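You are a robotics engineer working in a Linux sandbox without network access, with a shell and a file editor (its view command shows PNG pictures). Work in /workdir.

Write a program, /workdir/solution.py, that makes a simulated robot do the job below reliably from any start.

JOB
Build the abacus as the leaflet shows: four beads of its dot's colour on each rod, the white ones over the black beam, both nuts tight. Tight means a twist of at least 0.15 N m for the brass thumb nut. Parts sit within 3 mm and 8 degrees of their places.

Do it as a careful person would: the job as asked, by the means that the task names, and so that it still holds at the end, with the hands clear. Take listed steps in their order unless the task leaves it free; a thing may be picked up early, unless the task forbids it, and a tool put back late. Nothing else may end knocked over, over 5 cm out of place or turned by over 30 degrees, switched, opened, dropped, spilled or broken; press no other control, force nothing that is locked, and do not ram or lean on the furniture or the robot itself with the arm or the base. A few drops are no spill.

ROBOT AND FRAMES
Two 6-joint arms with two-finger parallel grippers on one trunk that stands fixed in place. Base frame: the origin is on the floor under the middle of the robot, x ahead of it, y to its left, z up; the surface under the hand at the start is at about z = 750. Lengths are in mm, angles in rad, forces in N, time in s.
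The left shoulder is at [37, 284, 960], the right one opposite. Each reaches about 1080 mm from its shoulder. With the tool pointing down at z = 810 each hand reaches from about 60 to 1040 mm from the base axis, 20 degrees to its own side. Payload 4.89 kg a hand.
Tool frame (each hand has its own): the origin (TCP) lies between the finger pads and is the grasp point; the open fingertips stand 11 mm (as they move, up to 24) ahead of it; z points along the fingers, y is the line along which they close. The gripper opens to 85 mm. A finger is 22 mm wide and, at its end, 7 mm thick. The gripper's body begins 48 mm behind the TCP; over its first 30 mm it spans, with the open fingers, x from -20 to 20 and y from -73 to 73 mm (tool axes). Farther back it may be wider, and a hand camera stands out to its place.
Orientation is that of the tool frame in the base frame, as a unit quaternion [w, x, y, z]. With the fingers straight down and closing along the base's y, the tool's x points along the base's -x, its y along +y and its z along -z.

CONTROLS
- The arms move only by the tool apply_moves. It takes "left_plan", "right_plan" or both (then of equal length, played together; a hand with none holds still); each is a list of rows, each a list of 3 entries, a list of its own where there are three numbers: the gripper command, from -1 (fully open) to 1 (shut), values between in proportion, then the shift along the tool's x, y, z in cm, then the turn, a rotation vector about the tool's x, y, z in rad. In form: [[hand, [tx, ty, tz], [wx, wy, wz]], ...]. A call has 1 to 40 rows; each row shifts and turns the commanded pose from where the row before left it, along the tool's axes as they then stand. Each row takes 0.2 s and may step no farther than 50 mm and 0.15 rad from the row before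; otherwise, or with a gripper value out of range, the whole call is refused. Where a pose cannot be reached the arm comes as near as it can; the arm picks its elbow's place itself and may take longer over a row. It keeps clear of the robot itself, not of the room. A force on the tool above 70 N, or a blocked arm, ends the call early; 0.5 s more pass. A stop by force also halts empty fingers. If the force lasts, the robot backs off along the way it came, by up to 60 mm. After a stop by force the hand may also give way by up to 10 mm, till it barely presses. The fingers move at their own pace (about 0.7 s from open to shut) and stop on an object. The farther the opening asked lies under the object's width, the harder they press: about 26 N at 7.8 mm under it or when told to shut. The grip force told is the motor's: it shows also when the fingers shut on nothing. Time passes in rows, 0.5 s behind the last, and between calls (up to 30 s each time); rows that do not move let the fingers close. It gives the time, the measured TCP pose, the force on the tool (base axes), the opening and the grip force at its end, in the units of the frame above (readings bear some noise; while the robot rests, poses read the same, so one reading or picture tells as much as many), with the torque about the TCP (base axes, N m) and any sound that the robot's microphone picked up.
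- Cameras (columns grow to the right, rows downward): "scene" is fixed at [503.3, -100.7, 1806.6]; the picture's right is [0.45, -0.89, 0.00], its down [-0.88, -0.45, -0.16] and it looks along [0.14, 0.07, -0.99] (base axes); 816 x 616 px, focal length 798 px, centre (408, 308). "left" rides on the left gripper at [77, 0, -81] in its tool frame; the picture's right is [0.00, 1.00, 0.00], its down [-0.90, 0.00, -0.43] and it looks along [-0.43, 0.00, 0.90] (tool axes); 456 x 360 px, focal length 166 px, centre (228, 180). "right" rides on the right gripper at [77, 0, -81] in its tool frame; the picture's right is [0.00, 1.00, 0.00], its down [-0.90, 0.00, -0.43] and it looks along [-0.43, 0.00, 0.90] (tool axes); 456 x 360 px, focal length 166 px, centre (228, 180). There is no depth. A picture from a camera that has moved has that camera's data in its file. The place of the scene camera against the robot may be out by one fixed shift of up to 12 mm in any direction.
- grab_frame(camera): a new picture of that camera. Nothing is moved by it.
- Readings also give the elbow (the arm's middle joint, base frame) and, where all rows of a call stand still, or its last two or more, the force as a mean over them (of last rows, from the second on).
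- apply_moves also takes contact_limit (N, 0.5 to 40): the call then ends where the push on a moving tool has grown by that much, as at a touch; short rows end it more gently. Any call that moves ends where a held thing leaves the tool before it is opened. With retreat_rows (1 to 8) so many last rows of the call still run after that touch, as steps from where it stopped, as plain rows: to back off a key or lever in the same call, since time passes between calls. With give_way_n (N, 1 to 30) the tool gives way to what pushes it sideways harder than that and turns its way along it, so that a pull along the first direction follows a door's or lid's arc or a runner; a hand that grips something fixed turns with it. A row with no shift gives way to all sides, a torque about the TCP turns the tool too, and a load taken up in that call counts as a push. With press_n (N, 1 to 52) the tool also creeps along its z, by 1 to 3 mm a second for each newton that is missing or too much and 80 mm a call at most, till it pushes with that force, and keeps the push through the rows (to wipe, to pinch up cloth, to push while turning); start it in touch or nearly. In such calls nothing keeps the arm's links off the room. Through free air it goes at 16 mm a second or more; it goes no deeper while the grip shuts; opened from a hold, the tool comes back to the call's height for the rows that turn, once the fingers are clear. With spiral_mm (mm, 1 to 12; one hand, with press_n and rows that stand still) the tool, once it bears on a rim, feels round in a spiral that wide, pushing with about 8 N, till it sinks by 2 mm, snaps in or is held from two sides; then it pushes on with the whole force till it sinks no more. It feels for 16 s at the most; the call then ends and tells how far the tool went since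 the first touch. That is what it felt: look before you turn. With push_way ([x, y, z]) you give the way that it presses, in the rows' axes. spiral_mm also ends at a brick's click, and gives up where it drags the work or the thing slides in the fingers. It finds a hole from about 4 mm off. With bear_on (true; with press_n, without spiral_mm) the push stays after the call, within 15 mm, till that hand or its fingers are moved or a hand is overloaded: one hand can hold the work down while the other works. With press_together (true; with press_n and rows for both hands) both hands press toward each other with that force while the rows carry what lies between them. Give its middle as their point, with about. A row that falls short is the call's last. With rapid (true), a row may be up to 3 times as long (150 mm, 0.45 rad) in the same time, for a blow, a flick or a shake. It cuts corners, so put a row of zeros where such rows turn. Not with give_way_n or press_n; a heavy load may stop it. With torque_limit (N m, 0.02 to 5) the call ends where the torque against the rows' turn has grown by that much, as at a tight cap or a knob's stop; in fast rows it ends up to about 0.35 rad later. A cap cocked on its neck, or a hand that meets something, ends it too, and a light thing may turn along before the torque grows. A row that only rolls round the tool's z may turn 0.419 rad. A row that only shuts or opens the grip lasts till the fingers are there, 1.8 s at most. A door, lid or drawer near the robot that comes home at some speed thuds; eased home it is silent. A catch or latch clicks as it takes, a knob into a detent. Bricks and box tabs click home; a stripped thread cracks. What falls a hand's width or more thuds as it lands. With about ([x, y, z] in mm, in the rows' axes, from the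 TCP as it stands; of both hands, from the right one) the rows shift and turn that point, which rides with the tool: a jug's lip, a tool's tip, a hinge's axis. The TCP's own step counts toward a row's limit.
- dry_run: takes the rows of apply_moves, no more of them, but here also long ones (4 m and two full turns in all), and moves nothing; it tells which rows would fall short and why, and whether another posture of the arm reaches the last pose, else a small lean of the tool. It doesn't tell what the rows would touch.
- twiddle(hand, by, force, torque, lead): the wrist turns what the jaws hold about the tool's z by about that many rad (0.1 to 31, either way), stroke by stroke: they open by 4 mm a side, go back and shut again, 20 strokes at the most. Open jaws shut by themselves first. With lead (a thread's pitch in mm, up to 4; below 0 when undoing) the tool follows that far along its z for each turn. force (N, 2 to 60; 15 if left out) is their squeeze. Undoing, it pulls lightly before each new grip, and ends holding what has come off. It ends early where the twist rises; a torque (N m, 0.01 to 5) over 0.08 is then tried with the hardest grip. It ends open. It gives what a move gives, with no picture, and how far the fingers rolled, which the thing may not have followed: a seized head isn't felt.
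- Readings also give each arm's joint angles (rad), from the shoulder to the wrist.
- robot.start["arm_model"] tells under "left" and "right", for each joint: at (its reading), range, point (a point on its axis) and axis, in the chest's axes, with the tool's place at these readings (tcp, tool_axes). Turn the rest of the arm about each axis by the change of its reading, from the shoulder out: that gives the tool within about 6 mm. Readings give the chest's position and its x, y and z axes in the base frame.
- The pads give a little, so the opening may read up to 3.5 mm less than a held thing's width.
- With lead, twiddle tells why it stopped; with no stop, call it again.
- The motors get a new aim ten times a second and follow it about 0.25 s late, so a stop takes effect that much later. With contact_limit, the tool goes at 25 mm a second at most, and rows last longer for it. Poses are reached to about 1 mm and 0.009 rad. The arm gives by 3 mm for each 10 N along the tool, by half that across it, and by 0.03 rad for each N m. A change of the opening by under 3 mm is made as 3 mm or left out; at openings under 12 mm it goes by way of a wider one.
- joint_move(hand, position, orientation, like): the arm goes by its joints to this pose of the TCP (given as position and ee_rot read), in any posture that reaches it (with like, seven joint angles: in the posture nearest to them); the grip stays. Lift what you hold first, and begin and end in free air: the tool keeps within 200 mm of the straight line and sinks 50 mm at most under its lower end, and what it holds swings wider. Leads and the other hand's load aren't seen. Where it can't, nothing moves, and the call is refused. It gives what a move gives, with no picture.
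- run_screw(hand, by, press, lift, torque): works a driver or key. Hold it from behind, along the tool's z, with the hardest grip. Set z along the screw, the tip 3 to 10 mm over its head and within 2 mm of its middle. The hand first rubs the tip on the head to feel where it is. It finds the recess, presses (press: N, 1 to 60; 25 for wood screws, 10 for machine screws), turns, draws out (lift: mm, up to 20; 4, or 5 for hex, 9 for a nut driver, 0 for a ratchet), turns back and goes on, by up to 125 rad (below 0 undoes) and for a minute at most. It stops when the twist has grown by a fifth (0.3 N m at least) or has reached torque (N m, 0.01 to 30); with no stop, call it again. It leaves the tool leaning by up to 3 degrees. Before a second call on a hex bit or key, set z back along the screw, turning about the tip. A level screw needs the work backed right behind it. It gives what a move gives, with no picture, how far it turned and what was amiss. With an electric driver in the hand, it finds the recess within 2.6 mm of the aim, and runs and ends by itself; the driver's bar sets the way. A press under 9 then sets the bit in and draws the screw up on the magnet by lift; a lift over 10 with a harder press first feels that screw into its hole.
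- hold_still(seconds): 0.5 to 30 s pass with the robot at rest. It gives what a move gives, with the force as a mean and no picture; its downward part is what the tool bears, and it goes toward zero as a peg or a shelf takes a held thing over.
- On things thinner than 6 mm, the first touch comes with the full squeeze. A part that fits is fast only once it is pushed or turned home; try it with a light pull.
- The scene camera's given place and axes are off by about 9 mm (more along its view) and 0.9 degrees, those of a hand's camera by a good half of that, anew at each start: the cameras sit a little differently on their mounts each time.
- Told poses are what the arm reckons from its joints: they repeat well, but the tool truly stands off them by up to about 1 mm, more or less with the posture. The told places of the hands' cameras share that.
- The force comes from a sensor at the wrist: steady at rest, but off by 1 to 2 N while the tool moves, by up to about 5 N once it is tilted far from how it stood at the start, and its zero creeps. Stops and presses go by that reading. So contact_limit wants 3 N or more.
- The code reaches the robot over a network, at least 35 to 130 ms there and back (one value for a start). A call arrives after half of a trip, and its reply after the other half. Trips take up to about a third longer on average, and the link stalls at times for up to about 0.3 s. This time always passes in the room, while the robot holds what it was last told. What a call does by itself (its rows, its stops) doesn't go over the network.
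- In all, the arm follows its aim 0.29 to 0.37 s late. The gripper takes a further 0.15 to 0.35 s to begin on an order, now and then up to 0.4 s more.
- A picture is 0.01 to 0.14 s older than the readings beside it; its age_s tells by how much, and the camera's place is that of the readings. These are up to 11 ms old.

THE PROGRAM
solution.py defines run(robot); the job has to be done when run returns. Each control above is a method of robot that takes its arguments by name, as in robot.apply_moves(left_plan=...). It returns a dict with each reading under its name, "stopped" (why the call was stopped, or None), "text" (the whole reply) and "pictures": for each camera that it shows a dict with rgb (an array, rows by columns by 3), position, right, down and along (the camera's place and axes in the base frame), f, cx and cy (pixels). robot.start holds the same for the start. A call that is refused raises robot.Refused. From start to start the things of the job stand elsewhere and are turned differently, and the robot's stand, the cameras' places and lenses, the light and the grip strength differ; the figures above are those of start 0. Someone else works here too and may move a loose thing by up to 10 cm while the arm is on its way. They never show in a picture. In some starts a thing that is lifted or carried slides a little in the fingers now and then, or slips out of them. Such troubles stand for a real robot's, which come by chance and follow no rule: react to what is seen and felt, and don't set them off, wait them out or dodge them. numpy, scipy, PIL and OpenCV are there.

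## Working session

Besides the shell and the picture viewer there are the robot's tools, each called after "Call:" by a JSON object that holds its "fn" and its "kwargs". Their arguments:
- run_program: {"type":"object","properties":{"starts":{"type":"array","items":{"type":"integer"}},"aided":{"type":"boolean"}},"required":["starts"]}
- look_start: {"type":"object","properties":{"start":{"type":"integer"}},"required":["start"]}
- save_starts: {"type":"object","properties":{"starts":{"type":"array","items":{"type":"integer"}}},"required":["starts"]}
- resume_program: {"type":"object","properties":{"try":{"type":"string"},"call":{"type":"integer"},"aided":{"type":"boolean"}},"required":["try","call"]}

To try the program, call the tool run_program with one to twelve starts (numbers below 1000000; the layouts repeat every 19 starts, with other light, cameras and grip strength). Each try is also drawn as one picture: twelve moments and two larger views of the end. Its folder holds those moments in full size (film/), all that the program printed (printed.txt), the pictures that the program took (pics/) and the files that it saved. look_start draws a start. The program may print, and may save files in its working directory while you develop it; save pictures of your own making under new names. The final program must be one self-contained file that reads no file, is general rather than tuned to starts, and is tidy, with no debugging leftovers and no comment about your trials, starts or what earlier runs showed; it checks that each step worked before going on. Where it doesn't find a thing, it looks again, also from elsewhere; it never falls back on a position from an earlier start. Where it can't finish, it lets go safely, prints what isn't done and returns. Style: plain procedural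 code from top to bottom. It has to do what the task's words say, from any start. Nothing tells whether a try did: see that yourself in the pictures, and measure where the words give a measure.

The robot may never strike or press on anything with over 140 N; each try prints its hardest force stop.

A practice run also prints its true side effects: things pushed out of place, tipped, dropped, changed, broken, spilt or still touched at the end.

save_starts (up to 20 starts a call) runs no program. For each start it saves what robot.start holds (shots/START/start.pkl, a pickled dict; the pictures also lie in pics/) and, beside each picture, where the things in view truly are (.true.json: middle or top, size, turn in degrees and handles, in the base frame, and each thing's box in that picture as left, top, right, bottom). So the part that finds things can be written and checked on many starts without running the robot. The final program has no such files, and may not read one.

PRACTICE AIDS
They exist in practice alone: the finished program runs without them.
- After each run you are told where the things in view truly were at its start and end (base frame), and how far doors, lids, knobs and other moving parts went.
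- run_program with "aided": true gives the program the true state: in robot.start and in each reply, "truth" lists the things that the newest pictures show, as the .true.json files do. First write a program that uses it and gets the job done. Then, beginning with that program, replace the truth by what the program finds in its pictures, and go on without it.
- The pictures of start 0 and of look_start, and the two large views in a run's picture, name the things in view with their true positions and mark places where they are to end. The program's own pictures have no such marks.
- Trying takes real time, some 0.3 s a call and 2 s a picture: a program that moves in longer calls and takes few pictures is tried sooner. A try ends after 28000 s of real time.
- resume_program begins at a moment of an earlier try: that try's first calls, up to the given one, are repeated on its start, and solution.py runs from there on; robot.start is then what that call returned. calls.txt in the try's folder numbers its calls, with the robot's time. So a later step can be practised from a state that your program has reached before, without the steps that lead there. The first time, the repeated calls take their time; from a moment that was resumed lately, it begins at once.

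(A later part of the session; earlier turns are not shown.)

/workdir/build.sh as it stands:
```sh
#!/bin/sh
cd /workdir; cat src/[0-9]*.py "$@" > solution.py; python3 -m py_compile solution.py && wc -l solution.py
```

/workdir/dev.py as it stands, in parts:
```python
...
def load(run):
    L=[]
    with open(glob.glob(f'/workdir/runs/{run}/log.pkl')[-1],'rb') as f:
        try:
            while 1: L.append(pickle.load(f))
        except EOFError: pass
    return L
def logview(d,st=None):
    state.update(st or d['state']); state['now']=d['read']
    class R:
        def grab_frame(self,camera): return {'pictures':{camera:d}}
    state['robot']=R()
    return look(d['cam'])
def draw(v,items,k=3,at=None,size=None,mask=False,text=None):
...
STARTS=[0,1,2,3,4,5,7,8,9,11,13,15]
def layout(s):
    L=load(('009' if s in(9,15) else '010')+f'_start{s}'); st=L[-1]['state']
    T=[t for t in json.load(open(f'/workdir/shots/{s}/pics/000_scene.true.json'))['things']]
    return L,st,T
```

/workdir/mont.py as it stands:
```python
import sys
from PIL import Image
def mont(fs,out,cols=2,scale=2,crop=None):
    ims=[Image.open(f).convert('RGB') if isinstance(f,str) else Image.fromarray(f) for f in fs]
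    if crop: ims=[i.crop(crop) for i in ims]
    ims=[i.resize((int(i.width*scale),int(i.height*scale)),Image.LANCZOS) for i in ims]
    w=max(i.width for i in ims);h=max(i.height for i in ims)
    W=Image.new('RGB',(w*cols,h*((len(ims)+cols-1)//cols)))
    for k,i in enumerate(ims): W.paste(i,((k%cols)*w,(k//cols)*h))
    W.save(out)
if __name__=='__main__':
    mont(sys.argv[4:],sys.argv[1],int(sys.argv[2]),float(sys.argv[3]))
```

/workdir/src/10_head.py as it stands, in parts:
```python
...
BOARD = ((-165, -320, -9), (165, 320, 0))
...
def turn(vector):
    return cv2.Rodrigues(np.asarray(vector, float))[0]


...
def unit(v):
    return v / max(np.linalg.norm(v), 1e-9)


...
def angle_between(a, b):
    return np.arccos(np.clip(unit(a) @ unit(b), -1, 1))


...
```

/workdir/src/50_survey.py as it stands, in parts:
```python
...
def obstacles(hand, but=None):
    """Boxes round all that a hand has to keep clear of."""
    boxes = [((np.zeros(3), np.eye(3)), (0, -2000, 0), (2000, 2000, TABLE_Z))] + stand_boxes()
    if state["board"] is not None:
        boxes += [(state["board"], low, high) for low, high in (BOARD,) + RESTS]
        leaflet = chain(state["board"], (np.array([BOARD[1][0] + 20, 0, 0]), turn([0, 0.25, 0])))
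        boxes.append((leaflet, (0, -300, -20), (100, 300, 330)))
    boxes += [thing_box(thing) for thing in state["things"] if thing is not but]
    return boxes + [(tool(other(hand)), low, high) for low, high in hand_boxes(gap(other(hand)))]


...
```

```bash
cd /workdir && cat devwrap.py dev.py t7.py
```

```text
# development only: logs each picture with the readings beside it, traces the steps
import pickle as _pk, time as _time, sys as _sys, os as _os
np.set_printoptions(suppress=True,precision=2,linewidth=200)
_N=[0,0]; _T0=_time.time(); _DEPTH=[0]
def _note(*a):
    with open('trace.txt','a') as f: print('%6.0f c%d p%d'%(state['now']['time'],_N[1],_N[0]-1),' '*_DEPTH[0],*a,file=f)
def _snap(): return _pk.loads(_pk.dumps({k:x for k,x in state.items() if k not in('robot','now')}))
class _Proxy:
    def __init__(s,r): s._r=r; s.start=r.start; s.Refused=r.Refused
    def __getattr__(s,name):
        def call(**kw):
            r=getattr(s._r,name)(**kw); _N[1]+=1
            if name=='grab_frame':
                c=kw['camera']; d=dict(r['pictures'][c]); d['cam']=c; d['tag']=_sys._getframe(2).f_code.co_name+'<'+_sys._getframe(3).f_code.co_name
                d['read']={k:x for k,x in state['now'].items() if k not in('pictures','arm_model','text','truth')}
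                d['truth']=r.get('truth'); d['state']=_snap(); d['call']=_N[1]
                with open('log.pkl','ab') as f: _pk.dump(d,f)
                _N[0]+=1
            elif r.get('stopped') or r.get('heard') or name!='apply_moves' or 'press_n' in kw:
                h=kw.get('hand') or ('left' if 'left_plan' in kw else 'right')
                _note('!',name,_sys._getframe(3).f_code.co_name,r.get('stopped'),r.get('heard'),r[h+'_position'],'F',r[h+'_wrist_force'],'M',r[h+'_wrist_torque'],'gap',r[h+'_finger_gap'],r.get('fingers rolled',''))
            return r
        return call
def _short(x):
    if isinstance(x,dict):
        if 'kind' in x: return '%s/%s@%s t%.0f s%.2f'%(x['kind'],x['colour'],np.round(x['pose'][0],1),np.degrees(angle_between(x['pose'][1][:,2],UP)),x['sure'])
        return 'view'
    if isinstance(x,(list,tuple)) and x and isinstance(x[0],dict): return '%dviews'%len(x)
    if isinstance(x,tuple) and len(x)==2 and isinstance(x[1],np.ndarray): return str(np.round(x[0],1))
    if isinstance(x,float): return '%.2f'%x
    if callable(x): return ''
    return str(x)[:70].replace('\n','')
_SH=[0,None]
_fit=fit
def fit(*a,**k):
    r=_fit(*a,**k); _SH[:]=r[1],r[0]; return r
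def _trace(name,enter=False,extra=None):
    f=globals()[name]
    def g(*a,**k):
        if enter: _note(name+'>',*map(_short,a))
        if name in('add','bring_stand_near'):
            with open('snaps.pkl','ab') as o: _pk.dump((_N[1],name,a,_snap()),o)
        _DEPTH[0]+=enter
        try: r=f(*a,**k)
        finally: _DEPTH[0]-=enter
        _note(name,'=',_short(r),extra(*a) if extra else '')
        return r
    globals()[name]=g
def _g(h):
    d=state['held'][h]
    return 'none' if d is None else '%s lean %.1f gap %.1f'%(d['grip'][0],np.degrees(lean_of(d['grip'])),gap(h))
_trace('add',True,lambda *a:'real %.0f'%(_time.time()-_T0))
_trace('take',True,lambda *a:' '.join(_g(h)+' R'+str(np.degrees(lean_and_yaw(h,tool(h))).round()) for h in HANDS if state['held'][h]))
for _n in('lay_down','bring_stand_near','hold_post','screw_on','search','start_nut'): _trace(_n,True)
_trace('survey',False,lambda:' '.join('%s%.2f'%((t['colour'] or t['kind'])[:2],t['sure']) for t in state['things']))
_trace('remeasure',False,lambda t,v:_short(t)+' last %.2f'%_SH[0])
_trace('measure_grip',False,lambda h,v:_g(h)+' sh %.2f'%_SH[0])
_trace('track_stand',False,lambda v:'%s %.4f sh %.2f'%(state['stand'][0],heading(state['stand'][1][:,0]),_SH[0]))
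_trace('sits',False,lambda v,p:'sh %.2f %s'%(_SH[0],_SH[1][:3]))
_trace('line_up',False,lambda h,p,o:'err %s'%(apply(invert(place_on_stand(p[1],HOVER[p[0]])),chain(tool(h),state['held'][h]['grip'])[0])))
_trace('calibrate',False,lambda h:'%s %s'%(state['mounts'][h][:3],np.degrees(state['mounts'][h][3:])))
_run=run
def run(robot):
    _run(_Proxy(robot))
    print('real',round(_time.time()-_T0))
import pickle,json,time,glob,sys
_src=''.join(open(f).read() for f in sorted(glob.glob('/workdir/src/[0-9]*.py')))
open('/workdir/tmp/all.py','w').write(_src)
exec(compile(_src,'/workdir/tmp/all.py','exec'))
from mont import mont
np.set_printoptions(suppress=True,precision=2,linewidth=200)
def load(run):
    L=[]
    with open(glob.glob(f'/workdir/runs/{run}/log.pkl')[-1],'rb') as f:
        try:
            while 1: L.append(pickle.load(f))
        except EOFError: pass
    return L
def logview(d,st=None):
    state.update(st or d['state']); state['now']=d['read']
    class R:
        def grab_frame(self,camera): return {'pictures':{camera:d}}
    state['robot']=R()
    return look(d['cam'])
def draw(v,items,k=3,at=None,size=None,mask=False,text=None):
    im=cv2.resize(v['rgb'].astype(np.uint8),None,fx=k,fy=k,interpolation=cv2.INTER_CUBIC)
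    if mask:
        h,w=im.shape[:2]; u=np.stack(np.meshgrid((np.arange(w)+.5)/k-.5,(np.arange(h)+.5)/k-.5),-1)
        d=np.concatenate([(u-v['centre'])/v['f'],np.ones((h,w,1))],-1)@v['pose'][1].T
        m=screened(v['pose'][0],v['pose'][0]+d*400,v['screens']); im[m,2]=np.minimum(im[m,2].astype(int)+90,255)
    for pose,shape in items:
        l=outline(v,pose,shape)[0]
        for q in project(v,apply(pose,l)): cv2.circle(im,tuple(np.round((q+.5)*k-.5).astype(int).tolist()),1 if k>6 else 0,(0,255,0),-1)
    if at is not None:
        h,w=v['rgb'].shape[:2]; c=np.clip(project(v,at),size,(w-size[0],h-size[1])).astype(int)
        im=im[(c[1]-size[1])*k:(c[1]+size[1])*k,(c[0]-size[0])*k:(c[0]+size[0])*k].copy()
    if text: cv2.putText(im,text,(3,14),0,.5,(255,0,255),1)
    return im
STARTS=[0,1,2,3,4,5,7,8,9,11,13,15]
def layout(s):
    L=load(('009' if s in(9,15) else '010')+f'_start{s}'); st=L[-1]['state']
    T=[t for t in json.load(open(f'/workdir/shots/{s}/pics/000_scene.true.json'))['things']]
    return L,st,T
from dev import *
for s in STARTS:
    L,st,T=layout(s); st=dict(st); st['colours']=tuple(st['colours'])
    V=[logview(d,st) for d in L]
    state['board']=board_behind(state['stand']); state['mounts']['scene']=np.zeros(6)
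    calibrate_scene(V[-1]); v=remount(V[-1],state['mounts']['scene']); m=state['board'][0][:2]
    t0=time.time(); ok=track_stand([v]); state['things']=loose_things(v,m-(250,520),m+(200,520))
    B=[t for t in T if 'bead' in t['name']]; P=np.array([t['centre'] for t in B]); o=[]
    for t in sorted(state['things'],key=lambda t:(t['kind'],t['colour'] or '',-t['sure'])):
        d=np.linalg.norm((P-t['pose'][0])[:,:2],axis=1);k=d.argmin()
        o.append('%s%s%.2f'%('' if t['kind']!='bead' and d[k]>12 or d[k]<8 and t['colour'] and t['colour'] in B[k]['name'] else '?',(t['colour'] or t['kind'].upper())[0],t['sure']))
    print(s,ok,round(time.time()-t0),*o)
    o=[];t0=time.time()
    for t,tr in zip(B,P):
        th=min(state['things'],key=lambda q:np.linalg.norm(q['pose'][0]-tr))
        c=[plan_grasp(h,th,('bead',0,8),[]) for h in HANDS]; b=min(c,key=lambda x:x[0])
        o.append('%.1f/%s'%(b[0],'-' if b[1] is None else round(np.degrees(lean_of(b[2])))))
    print('    ',round(time.time()-t0),*o)
```

View /workdir/start0/pics/000_scene.png

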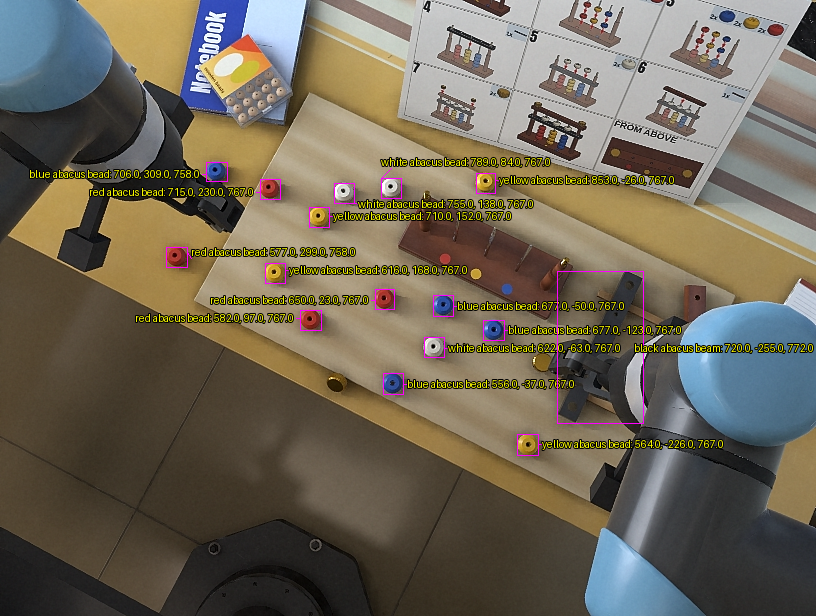

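```bash
cd /workdir && ls shots runs; python3 -c "
import json
T=json.load(open('shots/0/pics/000_scene.true.json'))
for t in T['things']: print({k:v for k,v in t.items() if k!='box'})
"
```

```text
runs:
002_start0
003_start0
004_start0
005_start0
006_start0
007_start0
007_start2
008_start0
009_start15
009_start9
010_start0
010_start1
010_start11
010_start13
010_start2
010_start3
010_start4
010_start5
010_start7
010_start8

shots:
0
1
10
11
12
13
14
15
16
17
18
2
3
4
5
6
7
8
9
{'name': 'red abacus bead', 'centre': [715.0, 230.0, 767.0], 'size': [26.0, 26.0, 16.0], 'yaw': 116.0, 'tilt': 0, 'foot_top_z': [759.0, 775.0]}
{'name': 'yellow abacus bead', 'centre': [853.0, -26.0, 767.0], 'size': [26.0, 26.0, 16.0], 'yaw': 165.0, 'tilt': 0, 'foot_top_z': [759.0, 775.0]}
{'name': 'blue abacus bead', 'centre': [706.0, 309.0, 758.0], 'size': [26.0, 26.0, 16.0], 'yaw': -115.0, 'tilt': 0, 'foot_top_z': [750.0, 766.0]}
{'name': 'red abacus bead', 'centre': [650.0, 23.0, 767.0], 'size': [26.0, 26.0, 16.0], 'yaw': 180.0, 'tilt': 0, 'foot_top_z': [759.0, 775.0]}
{'name': 'yellow abacus bead', 'centre': [616.0, 168.0, 767.0], 'size': [26.0, 26.0, 16.0], 'yaw': 163.0, 'tilt': 0, 'foot_top_z': [759.0, 775.0]}
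{'name': 'blue abacus bead', 'centre': [677.0, -50.0, 767.0], 'size': [26.0, 26.0, 16.0], 'yaw': 0.0, 'tilt': 0, 'foot_top_z': [759.0, 775.0]}
{'name': 'red abacus bead', 'centre': [577.0, 299.0, 758.0], 'size': [26.0, 26.0, 16.0], 'yaw': 48.0, 'tilt': 0, 'foot_top_z': [750.0, 766.0]}
{'name': 'yellow abacus bead', 'centre': [710.0, 152.0, 767.0], 'size': [26.0, 26.0, 16.0], 'yaw': -90.0, 'tilt': 0, 'foot_top_z': [759.0, 775.0]}
{'name': 'blue abacus bead', 'centre': [677.0, -123.0, 767.0], 'size': [26.0, 26.0, 16.0], 'yaw': -105.0, 'tilt': 0, 'foot_top_z': [759.0, 775.0]}
{'name': 'red abacus bead', 'centre': [582.0, 97.0, 767.0], 'size': [26.0, 26.0, 16.0], 'yaw': -113.0, 'tilt': 0, 'foot_top_z': [759.0, 775.0]}
{'name': 'yellow abacus bead', 'centre': [564.0, -226.0, 767.0], 'size': [26.0, 26.0, 16.0], 'yaw': 34.0, 'tilt': 0, 'foot_top_z': [759.0, 775.0]}
{'name': 'blue abacus bead', 'centre': [556.0, -37.0, 767.0], 'size': [26.0, 26.0, 16.0], 'yaw': -155.0, 'tilt': 0, 'foot_top_z': [759.0, 775.0]}
{'name': 'white abacus bead', 'centre': [622.0, -63.0, 767.0], 'size': [26.0, 26.0, 16.0], 'yaw': -170.0, 'tilt': 0, 'foot_top_z': [759.0, 775.0]}
{'name': 'white abacus bead', 'centre': [755.0, 138.0, 767.0], 'size': [26.0, 26.0, 16.0], 'yaw': 81.0, 'tilt': 0, 'foot_top_z': [759.0, 775.0]}
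{'name': 'white abacus bead', 'centre': [789.0, 84.0, 767.0], 'size': [26.0, 26.0, 16.0], 'yaw': -32.0, 'tilt': 0, 'foot_top_z': [759.0, 775.0]}
{'name': 'black abacus beam', 'centre': [720.0, -255.0, 772.0], 'size': [208.0, 24.0, 12.0], 'yaw': 0.0, 'tilt': 0, 'foot_top_z': [766.0, 778.0]}
```

```bash
cd /workdir && cat > t8.py <<'E'
from dev import *
s=int(sys.argv[1])
L,st,T=layout(s); st=dict(st)
V=[logview(d,st) for d in L]
ims=[]
for i,(d,v) in enumerate(zip(L,V)):
    if d['cam']!='scene':
        ims.append(draw(v,[],1,text=str(i)))
print(len(ims), st['stand'][0])
import numpy as np
while len(ims)%4: ims.append(ims[0]*0)
im=np.vstack([np.hstack(ims[i:i+4]) for i in range(0,len(ims),4)])
cv2.imwrite('tmp/a.png',im[...,::-1])
E
python3 t8.py 0
```

```text
33 [760.65 -71.61 777.  ]
```

View /workdir/tmp/a.png

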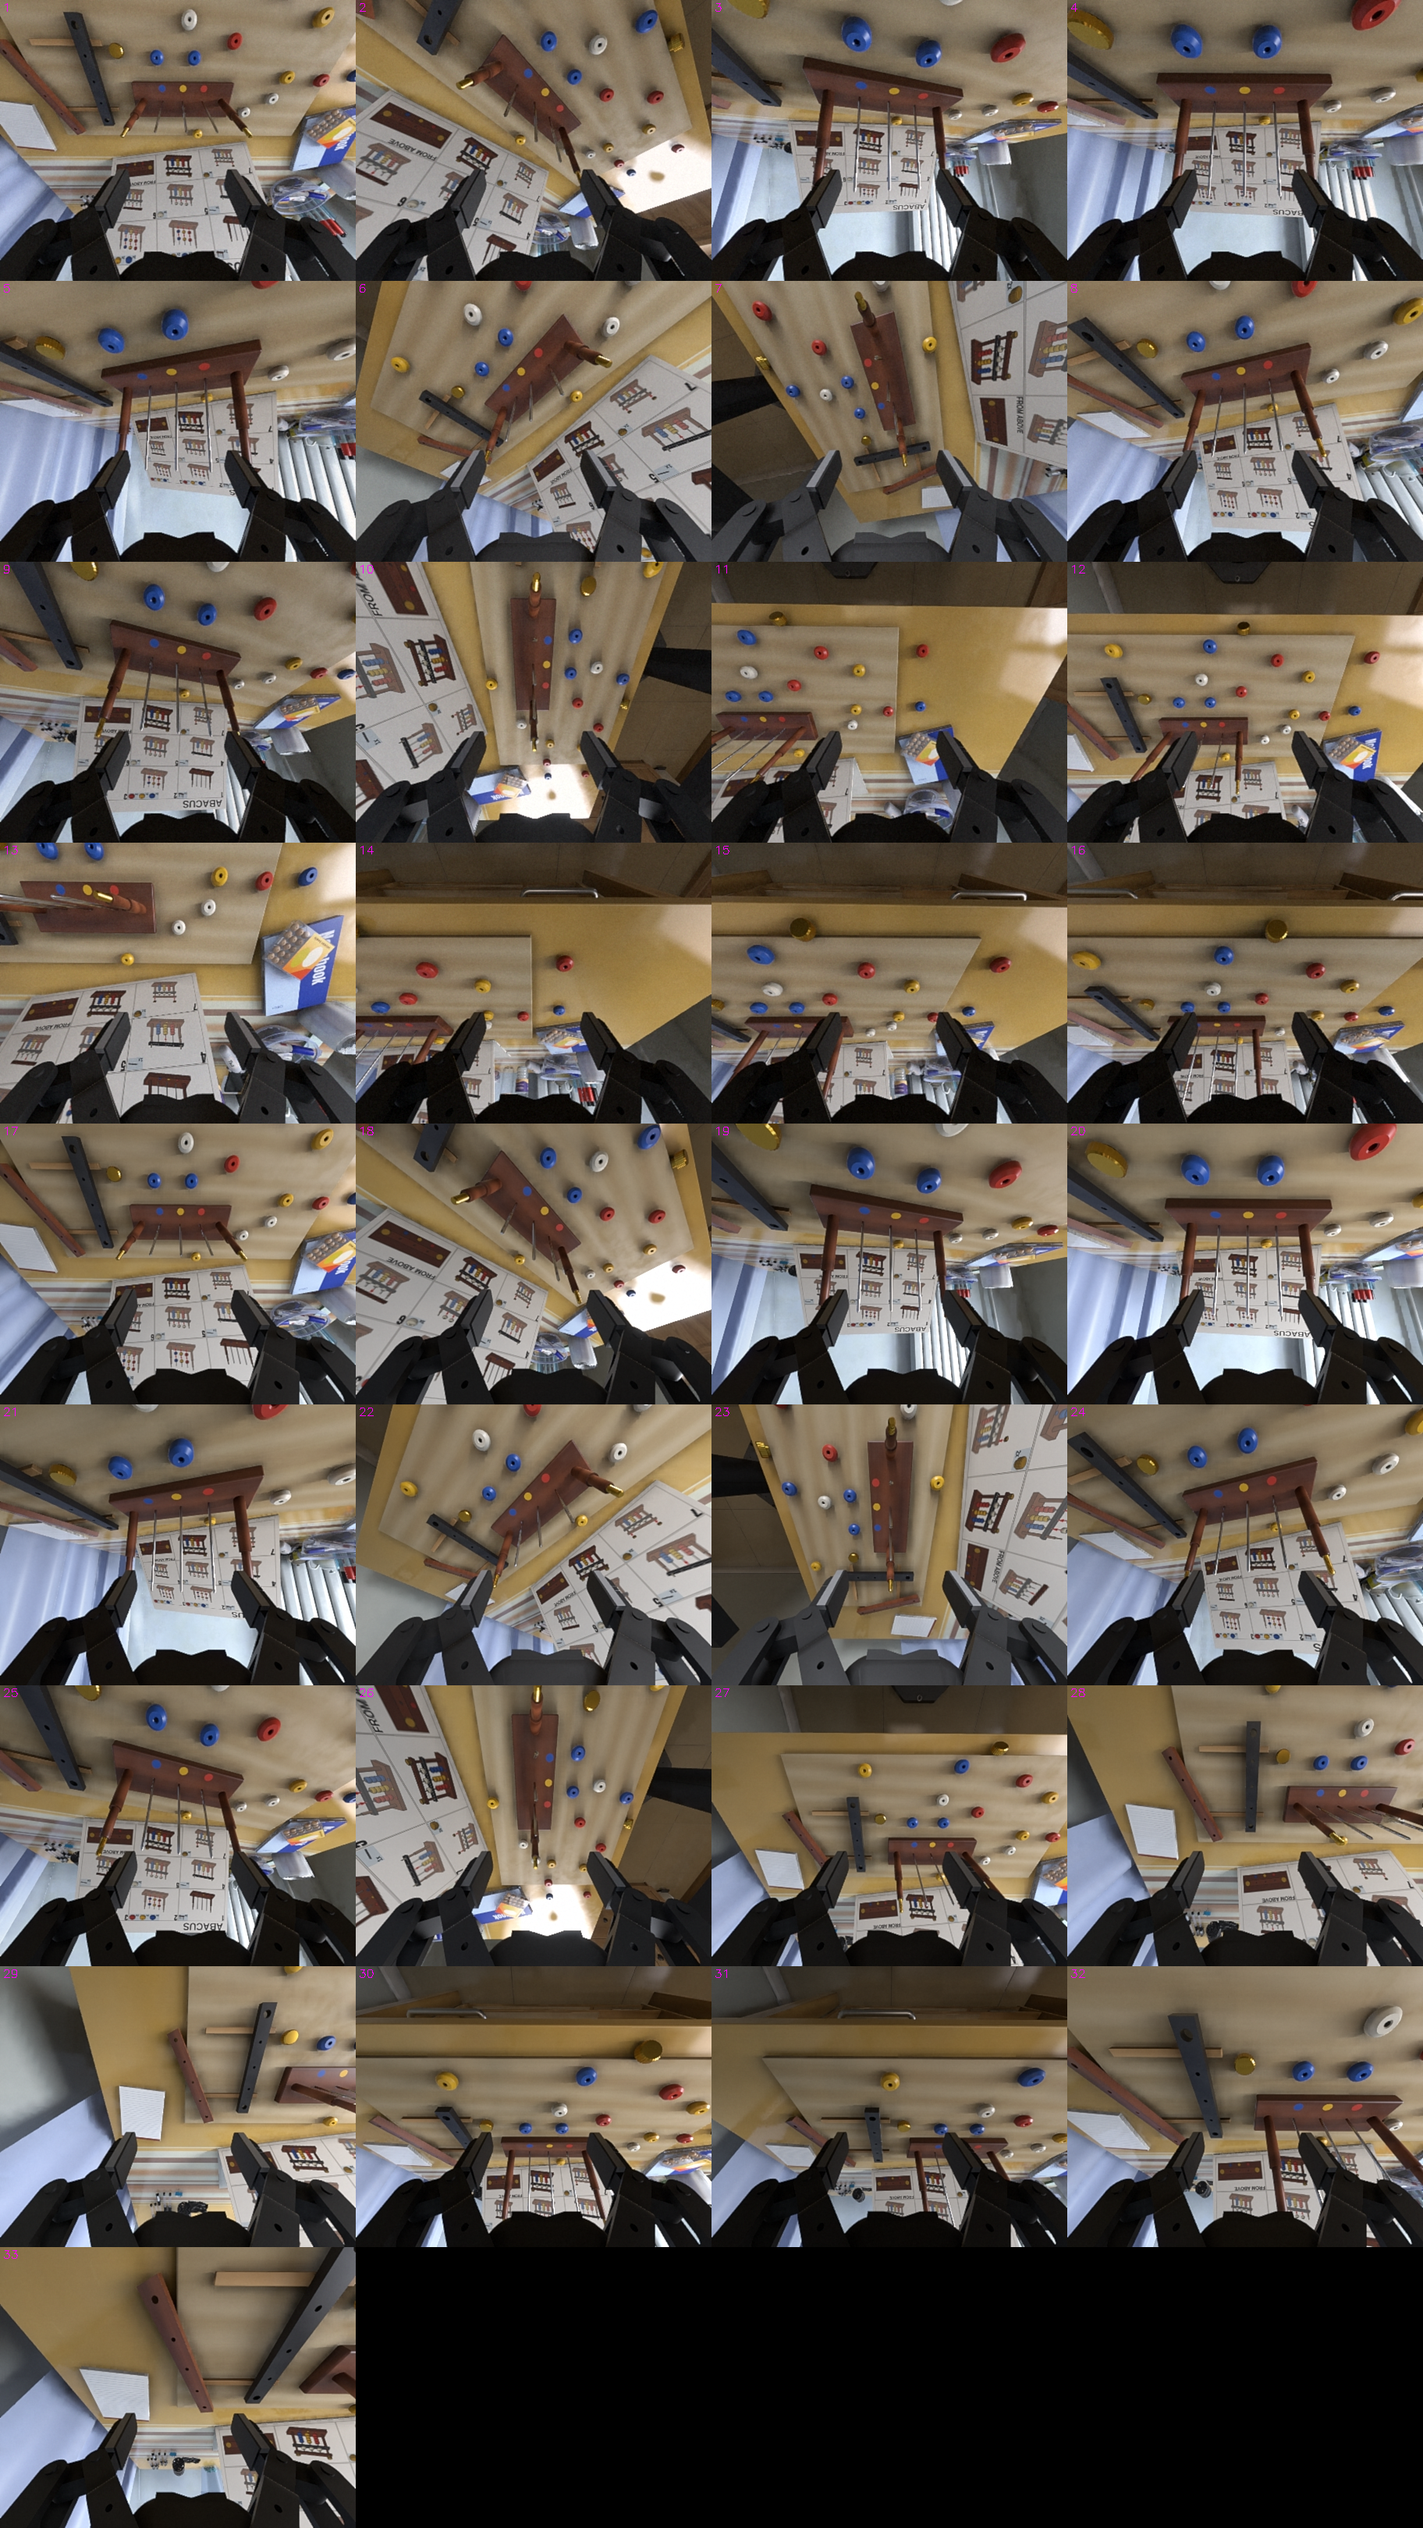

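```bash
cd /workdir && cat > t9.py <<'E'
from dev import *
# plane of the leaflet from feature matches between hand views
sift=cv2.SIFT_create(contrastThreshold=0.02)
for s in STARTS:
    L,st,T=layout(s); st=dict(st)
    V=[logview(d,st) for d in L if d['cam']!='scene'][:26]
    F=[]
    for v in V:
        g=cv2.resize(cv2.cvtColor(v['rgb'].astype(np.uint8),cv2.COLOR_RGB2GRAY),None,fx=2,fy=2,interpolation=cv2.INTER_CUBIC)
        k,d=sift.detectAndCompute(g,None); F.append((np.array([q.pt for q in k])/2-.25,d))
    P=[]
    bf=cv2.BFMatcher()
    for i in range(len(V)):
        for j in range(i):
            a,b=V[i],V[j]
            if not 60<np.linalg.norm(a['pose'][0]-b['pose'][0])<200: continue
            for m,n in bf.knnMatch(F[i][1],F[j][1],2):
                if m.distance>.7*n.distance: continue
                ra=unit(a['pose'][1]@np.append((F[i][0][m.queryIdx]-a['centre'])/a['f'],1)); rb=unit(b['pose'][1]@np.append((F[j][0][m.trainIdx]-b['centre'])/b['f'],1))
                if angle_between(ra,rb)<.15: continue
                t=np.linalg.lstsq(np.stack([ra,-rb],1),b['pose'][0]-a['pose'][0],rcond=None)[0]
                pa,pb=a['pose'][0]+ra*t[0],b['pose'][0]+rb*t[1]
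                if t.min()>120 and np.linalg.norm(pa-pb)<2: P.append((pa+pb)/2)
    P=np.array(P)-st['stand'][0]*(1,1,0)-(0,0,750)
    Q=P[(P[:,0]>110)&(P[:,0]<450)&(P[:,2]>15)&(np.abs(P[:,1])<300)]
    best=(0,)
    rng=np.random.default_rng(0)
    for _ in range(500):
        q=Q[rng.choice(len(Q),3,replace=False)]; n=unit(np.cross(q[1]-q[0],q[2]-q[0])); inl=np.abs((Q-q[0])@n)<4
        if inl.sum()>best[0]: best=(inl.sum(),inl)
    I=Q[best[1]]; c=np.linalg.lstsq(np.c_[np.ones(len(I)),I[:,1],I[:,2]],I[:,0],rcond=None)[0]
    print(s,len(Q),best[0],'x0 %.0f yaw %.1f lean %.1f'%(c[0],np.degrees(np.arctan(c[1])),np.degrees(np.arctan(c[2]))),'y',np.percentile(I[:,1],(1,99)).round(),'z',np.percentile(I[:,2],(1,99)).round(),'x',np.percentile(I[:,0],(1,99)).round())
E
python3 t9.py
```

```text
0 6556 4765 x0 158 yaw -9.5 lean 29.9 y [-146.  192.] z [ 18. 232.] x [151. 296.]
1 4481 3718 x0 147 yaw -7.4 lean 30.1 y [-260.  121.] z [ 21. 232.] x [153. 281.]
2 5144 5144 x0 150 yaw -2.5 lean 29.3 y [-160.  219.] z [ 19. 233.] x [155. 285.]
3 5007 4363 x0 156 yaw -1.2 lean 30.1 y [-145.  209.] z [ 18. 232.] x [166. 293.]
4 7090 6183 x0 160 yaw -9.8 lean 30.3 y [-145.  204.] z [ 21. 224.] x [153. 299.]
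5 4497 3808 x0 165 yaw -0.8 lean 30.1 y [-261.  131.] z [ 18. 230.] x [175. 298.]
7 3750 3202 x0 165 yaw 6.8 lean 30.1 y [-159.  212.] z [ 17. 220.] x [169. 286.]
8 7005 5849 x0 161 yaw -5.5 lean 29.9 y [-124.  226.] z [ 17. 227.] x [159. 292.]
9 6932 5299 x0 144 yaw -1.9 lean 30.1 y [-207.  147.] z [ 22. 252.] x [157. 289.]
11 7018 7018 x0 176 yaw -1.8 lean 29.9 y [-135.  218.] z [ 18. 226.] x [178. 308.]
13 6104 4150 x0 155 yaw 4.3 lean 30.2 y [-152.  202.] z [ 17. 232.] x [163. 295.]
15 6599 5465 x0 167 yaw 8.4 lean 30.3 y [-162.  204.] z [ 17. 223.] x [168. 295.]
```

```bash
cd /workdir && python3 - <<'E'
import re
p='src/50_survey.py'; s=open(p).read()
s=s.replace("np.array([BOARD[1][0] + 20, 0, 0]), turn([0, 0.25, 0])","np.array([BOARD[1][0] + 30, 0, 0]), turn([0, 0.5, 0])").replace("(100, 300, 330)","(100, 300, 310)")
open(p,'w').write(s)
E
python3 t7.py
```

```text
0 True 8 b1.26 b1.23 b1.22 b1.21 r1.28 r1.24 r1.23 r1.22 ?r0.32 w1.09 w1.04 w1.03 ?w0.27 ?w0.25 ?w0.05 y1.26 y1.22 y1.20 y1.19 B0.98 N1.04 N0.77 N0.47 T0.92
     6 0.0/0 0.4/0 0.0/0 0.0/0 0.0/0 0.0/0 0.0/0 0.0/0 0.0/0 0.0/0 0.0/0 0.0/0 0.0/0 0.0/0 0.2/0
1 True 7 b1.24 b1.24 b1.23 b1.20 r1.28 r1.25 r1.16 r0.79 ?r0.29 w1.05 w1.04 w0.99 ?w0.30 ?w0.26 y1.28 y1.18 y1.17 y1.14 B0.90 N0.89 N0.79 N0.57 T1.00
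     8 0.8/-25 0.8/25 0.5/16 0.0/0 0.2/0 0.0/0 0.3/-8 0.0/0 0.0/0 0.0/0 0.0/0 0.2/0 0.0/0 0.7/16 0.8/25
2 True 7 b1.30 b1.24 b1.24 b0.89 r1.30 r1.28 r1.28 r1.24 w0.99 w0.99 w0.98 ?w0.25 ?w0.17 y1.23 y1.21 y1.18 y1.18 B1.14 N1.05 N1.02 N0.50 T0.87
     6 0.2/8 1.1/25 0.8/-25 0.2/-8 0.2/-8 0.2/8 0.8/25 0.6/16 0.2/-8 0.2/8 0.2/-8 0.2/-8 0.2/8 0.8/25 1.2/25
3 True 7 b1.26 b1.22 b1.19 r1.20 r1.18 r1.17 r0.58 w0.99 w0.95 w0.89 ?w0.53 ?w0.20 ?w0.11 y1.17 y1.17 y1.12 y1.04 B1.08 N1.06 N0.96 T0.85
     8 0.0/0 0.2/0 0.0/0 0.0/0 0.2/-8 0.0/0 0.6/-8 0.0/0 0.0/0 0.0/0 0.2/-8 0.0/0 0.0/0 0.2/0 0.6/0
4 True 7 b1.28 b1.26 b1.25 b0.79 r1.23 r1.23 r1.22 r0.65 ?r0.31 w1.04 w1.03 w0.93 ?w0.51 ?w0.25 y1.17 y1.12 y0.86 y0.78 B1.14 N1.07 N0.80 N0.54 N0.37 T1.11
     6 0.4/-16 0.4/16 0.4/-16 0.4/16 0.4/-16 0.4/-16 0.4/16 0.4/-16 0.4/-16 0.4/-16 0.4/-16 0.4/-16 0.4/16 0.4/16 0.8/16
5 True 7 b1.26 b1.23 b1.19 b0.77 r1.27 r1.25 r1.19 r1.09 ?r0.33 w0.99 w0.95 w0.92 ?w0.59 ?w0.33 ?w0.32 ?w0.30 ?w0.23 y1.26 y1.25 y1.20 y1.19 B1.17 N1.11 N0.92 N0.46 T0.96
     9 0.0/0 0.6/16 0.4/8 0.0/0 0.0/0 0.0/0 0.3/0 0.5/16 0.0/0 0.0/0 0.0/0 0.7/-8 0.0/0 1.1/25 2.5/-35
7 True 8 b1.24 b1.22 b1.19 b1.13 r1.25 r1.20 r1.16 r0.82 ?r0.30 w1.06 w1.01 w0.92 ?w0.23 ?w0.19 y1.22 y1.22 y1.18 y1.16 B1.18 N1.11 N1.07 N0.53 N0.52 T1.01
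     8 0.1/0 0.6/16 0.1/0 0.2/0 0.0/0 0.1/0 0.0/0 0.0/0 0.2/0 0.0/0 0.1/0 0.0/0 0.0/0 0.5/0 0.2/8
8 True 8 b1.30 b1.29 b1.28 b1.24 ?b0.04 r1.29 r1.29 r1.27 r1.23 ?r0.33 w1.05 w1.02 w1.00 ?w0.54 ?w0.26 ?w0.17 y1.27 y1.22 y1.21 y1.11 B1.06 N1.09 N1.06 N0.52 N0.51 N0.39 T0.99
     7 0.0/0 0.1/0 0.0/0 0.0/0 0.0/0 0.0/0 0.0/0 0.0/0 0.2/8 0.1/0 0.0/0 0.0/0 0.0/0 0.1/0 0.8/-8
9 True 7 b1.29 b1.27 b1.26 b1.24 r1.27 r1.26 r1.26 r1.23 ?r0.31 w1.02 w0.97 w0.97 ?w0.36 ?w0.08 y1.25 y1.19 y1.11 y1.09 B1.10 N1.06 N1.03 N0.51 T1.26
     5 0.2/-8 0.6/16 0.2/8 0.2/-8 0.2/-8 0.2/8 0.2/8 0.2/-8 0.2/-8 0.2/-8 0.2/8 0.2/-8 0.2/8 0.2/8 inf/-
11 True 8 b1.28 b1.25 b1.23 b0.64 r1.21 r1.21 r1.20 r1.14 ?r0.32 w1.02 w1.00 w0.97 ?w0.25 ?w0.13 ?w0.13 y1.16 y1.15 y1.10 y1.08 B0.99 N1.02 N0.95 N0.45 T0.83
     10 0.0/0 0.6/8 0.0/0 0.1/0 0.2/0 0.2/8 0.0/0 0.0/0 0.0/0 0.2/0 0.0/0 1.1/-8 0.1/0 0.2/8 0.1/0
13 True 8 b1.24 b1.23 b1.20 b1.20 ?b0.04 r1.28 r1.20 r1.17 r0.58 ?r0.36 w0.95 w0.93 w0.87 ?w0.52 ?w0.24 ?w0.18 ?w0.17 y1.19 y1.17 y1.16 y1.07 B1.19 N1.09 N1.07 N0.51 T1.03
     8 0.1/0 0.4/16 0.4/16 0.3/0 0.0/0 0.0/0 0.4/-16 0.0/0 0.1/0 0.6/16 0.0/0 0.1/0 0.6/8 0.6/16 2.2/35
15 True 7 b1.24 b1.22 b1.21 b1.19 r1.31 r1.25 r1.25 r1.23 ?r0.32 w1.11 w1.04 w0.91 ?w0.25 ?w0.24 ?w0.18 y1.26 y1.09 y1.07 ?y0.75 B1.19 N1.04 ?N0.64 N0.53 T1.01
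     8 0.0/0 0.0/0 0.0/0 0.0/0 0.0/0 0.1/0 0.0/0 0.5/16 0.0/0 0.0/0 0.0/0 0.2/-8 0.1/0 0.0/0 0.7/0
```

```bash
cd /workdir && ./build.sh devwrap.py
```

```text
1571 solution.py
```

Call:
{"fn": "run_program", "kwargs": {"starts": [0,6,9], "aided": true}}

```text
start 0: the program ran to its end; ended at 1552 s after 900 calls; force stops 0; side effects: none; picture: runs/011_start0/film.png
truly, at the start (base frame, mm): red abacus bead middle [715.0, 230.0, 767.0], turned 116.0 degrees; yellow abacus bead middle [853.0, -26.0, 767.0], turned 165.0 degrees; blue abacus bead middle [706.0, 309.0, 758.0], turned -115.0 degrees; red abacus bead middle [650.0, 23.0, 767.0], turned 180.0 degrees; yellow abacus bead middle [616.0, 168.0, 767.0], turned 163.0 degrees; blue abacus bead middle [677.0, -50.0, 767.0], turned 0.0 degrees; red abacus bead middle [577.0, 299.0, 758.0], turned 48.0 degrees; yellow abacus bead middle [710.0, 152.0, 767.0], turned -90.0 degrees; blue abacus bead middle [677.0, -123.0, 767.0], turned -105.0 degrees; red abacus bead middle [582.0, 97.0, 767.0], turned -113.0 degrees; yellow abacus bead middle [564.0, -226.0, 767.0], turned 34.0 degrees; blue abacus bead middle [556.0, -37.0, 767.0], turned -155.0 degrees; white abacus bead middle [622.0, -63.0, 767.0], turned -170.0 degrees; white abacus bead middle [755.0, 138.0, 767.0], turned 81.0 degrees; white abacus bead middle [789.0, 84.0, 767.0], turned -32.0 degrees; black abacus beam middle [720.0, -255.0, 772.0], turned 0.0 degrees
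truly, at the end (base frame, mm): red abacus bead middle [759.0, -25.0, 817.0], turned 118.0 degrees; yellow abacus bead middle [758.0, -68.0, 833.0], turned -165.0 degrees; blue abacus bead middle [758.0, -114.0, 785.0], turned -101.0 degrees; red abacus bead middle [758.0, -23.0, 785.0], turned -169.0 degrees; yellow abacus bead middle [759.0, -69.0, 785.0], turned 172.0 degrees; blue abacus bead middle [758.0, -113.0, 801.0], turned 0.0 degrees; red abacus bead middle [759.0, -24.0, 833.0], turned 49.0 degrees; yellow abacus bead middle [758.0, -70.0, 801.0], turned -89.0 degrees; blue abacus bead middle [757.0, -114.0, 817.0], turned -122.0 degrees; red abacus bead middle [758.0, -24.0, 801.0], turned -107.0 degrees; yellow abacus bead middle [758.0, -69.0, 817.0], turned 14.0 degrees; blue abacus bead middle [758.0, -113.0, 833.0], turned -176.0 degrees; white abacus bead middle [757.0, -114.0, 877.0], turned -162.0 degrees; white abacus bead middle [758.0, -69.0, 877.0], turned 74.0 degrees; white abacus bead middle [759.0, -23.0, 877.0], turned 17.0 degrees; black abacus beam middle [757.0, -69.0, 863.0], turned 90.0 degrees
Not done: the top bar could not be fitted. Parts fitted: 16 of 19.
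real 1916

start 6: the program ran to its end; ended at 1161 s after 509 calls; force stops 0; side effects: none; picture: runs/011_start6/film.png
truly, at the start (base frame, mm): red abacus bead middle [700.0, 298.0, 767.0], turned -94.0 degrees; yellow abacus bead middle [878.0, 143.0, 767.0], turned 60.0 degrees; blue abacus bead middle [592.0, 271.0, 767.0], turned 117.0 degrees; red abacus bead middle [754.0, 133.0, 767.0], turned -139.0 degrees; yellow abacus bead middle [592.0, 183.0, 767.0], turned -62.0 degrees; blue abacus bead middle [701.0, -40.0, 767.0], turned -171.0 degrees; red abacus bead middle [739.0, 374.0, 758.0], turned -112.0 degrees; yellow abacus bead middle [760.0, 202.0, 767.0], turned -90.0 degrees; blue abacus bead middle [633.0, 115.0, 767.0], turned -116.0 degrees; red abacus bead middle [586.0, -76.0, 767.0], turned 102.0 degrees; yellow abacus bead middle [606.0, -127.0, 767.0], turned 60.0 degrees; blue abacus bead middle [587.0, 54.0, 767.0], turned -169.0 degrees; white abacus bead middle [719.0, 48.0, 767.0], turned -36.0 degrees; white abacus bead middle [829.0, 215.0, 767.0], turned 81.0 degrees; white abacus bead middle [903.0, 68.0, 767.0], turned 76.0 degrees; black abacus beam middle [770.0, -205.0, 772.0], turned 0.0 degrees
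truly, at the end (base frame, mm): red abacus bead middle [808.0, 26.0, 801.0], turned -104.0 degrees; yellow abacus bead middle [806.0, -18.0, 801.0], turned 62.0 degrees; blue abacus bead middle [806.0, -64.0, 817.0], turned -135.0 degrees; red abacus bead middle [808.0, 26.0, 785.0], turned -149.0 degrees; yellow abacus bead middle [807.0, -18.0, 833.0], turned -56.0 degrees; blue abacus bead middle [806.0, -64.0, 833.0], turned -39.0 degrees; red abacus bead middle [809.0, 27.0, 817.0], turned -115.0 degrees; yellow abacus bead middle [807.0, -19.0, 785.0], turned -92.0 degrees; blue abacus bead middle [806.0, -64.0, 785.0], turned -131.0 degrees; red abacus bead middle [808.0, 27.0, 833.0], turned 120.0 degrees; yellow abacus bead middle [806.0, -18.0, 817.0], turned 88.0 degrees; blue abacus bead middle [806.0, -63.0, 801.0], turned 20.0 degrees; white abacus bead middle [806.0, -18.0, 877.0], turned -31.0 degrees; white abacus bead middle [808.0, 27.0, 877.0], turned 71.0 degrees; white abacus bead middle [806.0, -63.0, 877.0], turned 102.0 degrees; black abacus beam middle [807.0, -18.0, 863.0], turned 88.0 degrees
The abacus is built and both nuts are tight.
real 2047

start 9: the program ran to its end; ended at 1358 s after 683 calls; force stops 0; side effects: none; picture: runs/011_start9/film.png
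truly, at the start (base frame, mm): red abacus bead middle [770.0, 448.0, 758.0], turned 165.0 degrees; yellow abacus bead middle [1009.0, 248.0, 767.0], turned -6.0 degrees; blue abacus bead middle [695.0, 376.0, 767.0], turned 161.0 degrees; red abacus bead middle [782.0, 246.0, 767.0], turned -179.0 degrees; yellow abacus bead middle [689.0, 265.0, 767.0], turned 106.0 degrees; blue abacus bead middle [836.0, 88.0, 767.0], turned 128.0 degrees; red abacus bead middle [872.0, 475.0, 758.0], turned -33.0 degrees; yellow abacus bead middle [849.0, 310.0, 767.0], turned -9.0 degrees; blue abacus bead middle [735.0, 39.0, 767.0], turned -159.0 degrees; red abacus bead middle [696.0, 104.0, 767.0], turned 73.0 degrees; yellow abacus bead middle [823.0, -46.0, 767.0], turned 64.0 degrees; blue abacus bead middle [742.0, 274.0, 767.0], turned 94.0 degrees; white abacus bead middle [832.0, 146.0, 767.0], turned 175.0 degrees; white abacus bead middle [940.0, 378.0, 767.0], turned 58.0 degrees; white abacus bead middle [993.0, 126.0, 767.0], turned 3.0 degrees; black abacus beam middle [870.0, -105.0, 772.0], turned 0.0 degrees
truly, at the end (base frame, mm): red abacus bead middle [785.0, 105.0, 833.0], turned 169.0 degrees; yellow abacus bead middle [789.0, 60.0, 833.0], turned -8.0 degrees; blue abacus bead middle [794.0, 16.0, 801.0], turned 150.0 degrees; red abacus bead middle [785.0, 105.0, 785.0], turned -110.0 degrees; yellow abacus bead middle [789.0, 60.0, 801.0], turned 125.0 degrees; blue abacus bead middle [794.0, 16.0, 817.0], turned 122.0 degrees; red abacus bead middle [786.0, 105.0, 801.0], turned 115.0 degrees; yellow abacus bead middle [789.0, 59.0, 785.0], turned -23.0 degrees; blue abacus bead middle [795.0, 15.0, 833.0], turned -17.0 degrees; red abacus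 bead middle [786.0, 105.0, 817.0], turned 56.0 degrees; yellow abacus bead middle [789.0, 59.0, 817.0], turned 65.0 degrees; blue abacus bead middle [794.0, 15.0, 785.0], turned 109.0 degrees; white abacus bead middle [790.0, 61.0, 877.0], turned 174.0 degrees; white abacus bead middle [794.0, 15.0, 877.0], turned 77.0 degrees; white abacus bead middle [785.0, 106.0, 877.0], turned 27.0 degrees; black abacus beam middle [789.0, 61.0, 863.0], turned -84.0 degrees
Not done: the top bar could not be fitted. Parts fitted: 16 of 19.
real 1369
```

```bash
cd /workdir && ls runs/011_start*/ && cut -c1-210 runs/011_start6/trace.txt | awk 'NR<40'; echo ...; grep -n "add> ('beam" runs/011_start6/trace.txt
```

```text
runs/011_start0/:
calls.txt
film
film.png
log.pkl
pics
printed.txt
snaps.pkl
solution.py
trace.txt

runs/011_start6/:
calls.txt
film
film.png
log.pkl
pics
printed.txt
snaps.pkl
solution.py
trace.txt

runs/011_start9/:
calls.txt
film
film.png
log.pkl
pics
printed.txt
snaps.pkl
solution.py
trace.txt
    25 c17 p7  calibrate = 7views [  2.81   4.12 -10.6 ] [-0.33  0.41 -0.04]
    50 c32 p14  calibrate = 7views [-2.07  0.7  -4.25] [-0.25  0.32  0.03]
    55 c35 p16  track_stand = True [809.67 -18.66 777.04] 0.0028 sh 0.76
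    55 c35 p16  survey = None be1.20 to0.94 bl1.22 bl1.26 bl1.27 bl1.25 re1.23 re1.17 re1.25 ye1.26 re1.22 ye1.17 ye1.17 nu1.08 ye1.31 nu1.03 re0.38 wh0.95 nu0.47 bl0.32 wh0.92 wh0.50 wh0.94 wh0.27 wh0.29
    55 c35 p16  add> ('bead', -45.0, 8.0) blue
    55 c35 p16   take> bead/blue@[632.3 116.2 767. ] t0 s1.22 ('bead', -45.0, 8.0)
    69 c38 p17    remeasure = True bead/blue@[632.1 114.5 767. ] t0 s1.22 last 0.85
    72 c40 p18    remeasure = True bead/blue@[632.4 114.6 767. ] t0 s1.22 last 0.78
    82 c46 p18   take = left [ 6.16  0.   18.36] lean 8.0 gap 24.1 R[ 0. -8.  0.]
    86 c48 p19   measure_grip = True [ 5.68  0.05 18.05] lean 8.4 gap 24.1 sh 0.75
    86 c48 p19   track_stand = True [808.64 -20.11 777.21] 0.0024 sh 0.77
    89 c51 p19   line_up = None err [ 0.26 -0.04  0.39]
    94 c54 p19   ! apply_moves let_go None thud [812.3, -65.4, 913.1] F [-0.5, 0.7, 1.0] M [-0.11, -0.03, 0.04] gap 38.4 
    98 c57 p20   track_stand = True [808.39 -20.2  777.1 ] 0.0026 sh 0.78
    98 c57 p20   sits = True sh 0.76 [ 0.06 -0.29  0.67]
    98 c57 p20  add = None real 84
    98 c57 p20  add> ('bead', -45.0, 24.0) blue
    98 c57 p20   take> bead/blue@[586.2  55.  767. ] t0 s1.26 ('bead', -45.0, 24.0)
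   102 c60 p21    remeasure = True bead/blue@[586.1  53.9 767. ] t0 s1.26 last 0.84
   104 c62 p22    remeasure = True bead/blue@[586.3  53.5 767. ] t0 s1.26 last 0.84
   117 c70 p22   take = left [-5.31  0.   18.2 ] lean -7.9 gap 25.2 R[  6.   6. -45.]
   124 c72 p23   measure_grip = True [-6.32 -0.18 17.08] lean -6.0 gap 25.2 sh 0.79
   124 c72 p23   track_stand = True [808.16 -19.87 777.09] -0.0036 sh 0.66
   127 c75 p23   line_up = None err [-0.04  0.53  0.25]
   139 c81 p24   track_stand = True [808.39 -20.35 777.  ] 0.0017 sh 0.75
   139 c81 p24   sits = True sh 0.73 [0.06 0.19 0.61]
   139 c81 p24  add = None real 119
   139 c81 p24  add> ('bead', 0.0, 8.0) yellow
   139 c81 p24   take> bead/yellow@[759.1 203.7 767. ] t0 s1.26 ('bead', 0.0, 8.0)
   144 c84 p25    track_stand = True [809.15 -20.92 777.01] 0.0016 sh 0.75
   144 c84 p25    remeasure = True bead/yellow@[758.7 201.5 767. ] t0 s1.26 last 0.82
   146 c86 p26    remeasure = True bead/yellow@[759.3 201.5 767.1] t0 s1.26 last 0.58
   157 c93 p26   take = left [-0.01  0.   17.62] lean -0.1 gap 26.0 R[ 0.  0. -0.]
   162 c95 p27   measure_grip = True [-0.28 -0.24 17.44] lean 0.3 gap 26.0 sh 0.75
   162 c95 p27   track_stand = True [808.73 -20.46 776.89] 0.0005 sh 0.78
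   165 c98 p27   line_up = None err [ 0.35 -0.47 -0.14]
   170 c101 p27   ! apply_moves let_go None thud [808.8, -20.8, 911.5] F [-0.2, 0.2, 0.3] M [-0.05, -0.01, 0.02] gap 38.1 
   174 c104 p28   track_stand = True [808.6  -20.33 777.04] 0.0012 sh 0.74
   174 c104 p28   sits = True sh 0.73 [-0.02 -0.4   0.15]
...
150:   490 c307 p65  add> ('beam', 0.0, 86.0)
```

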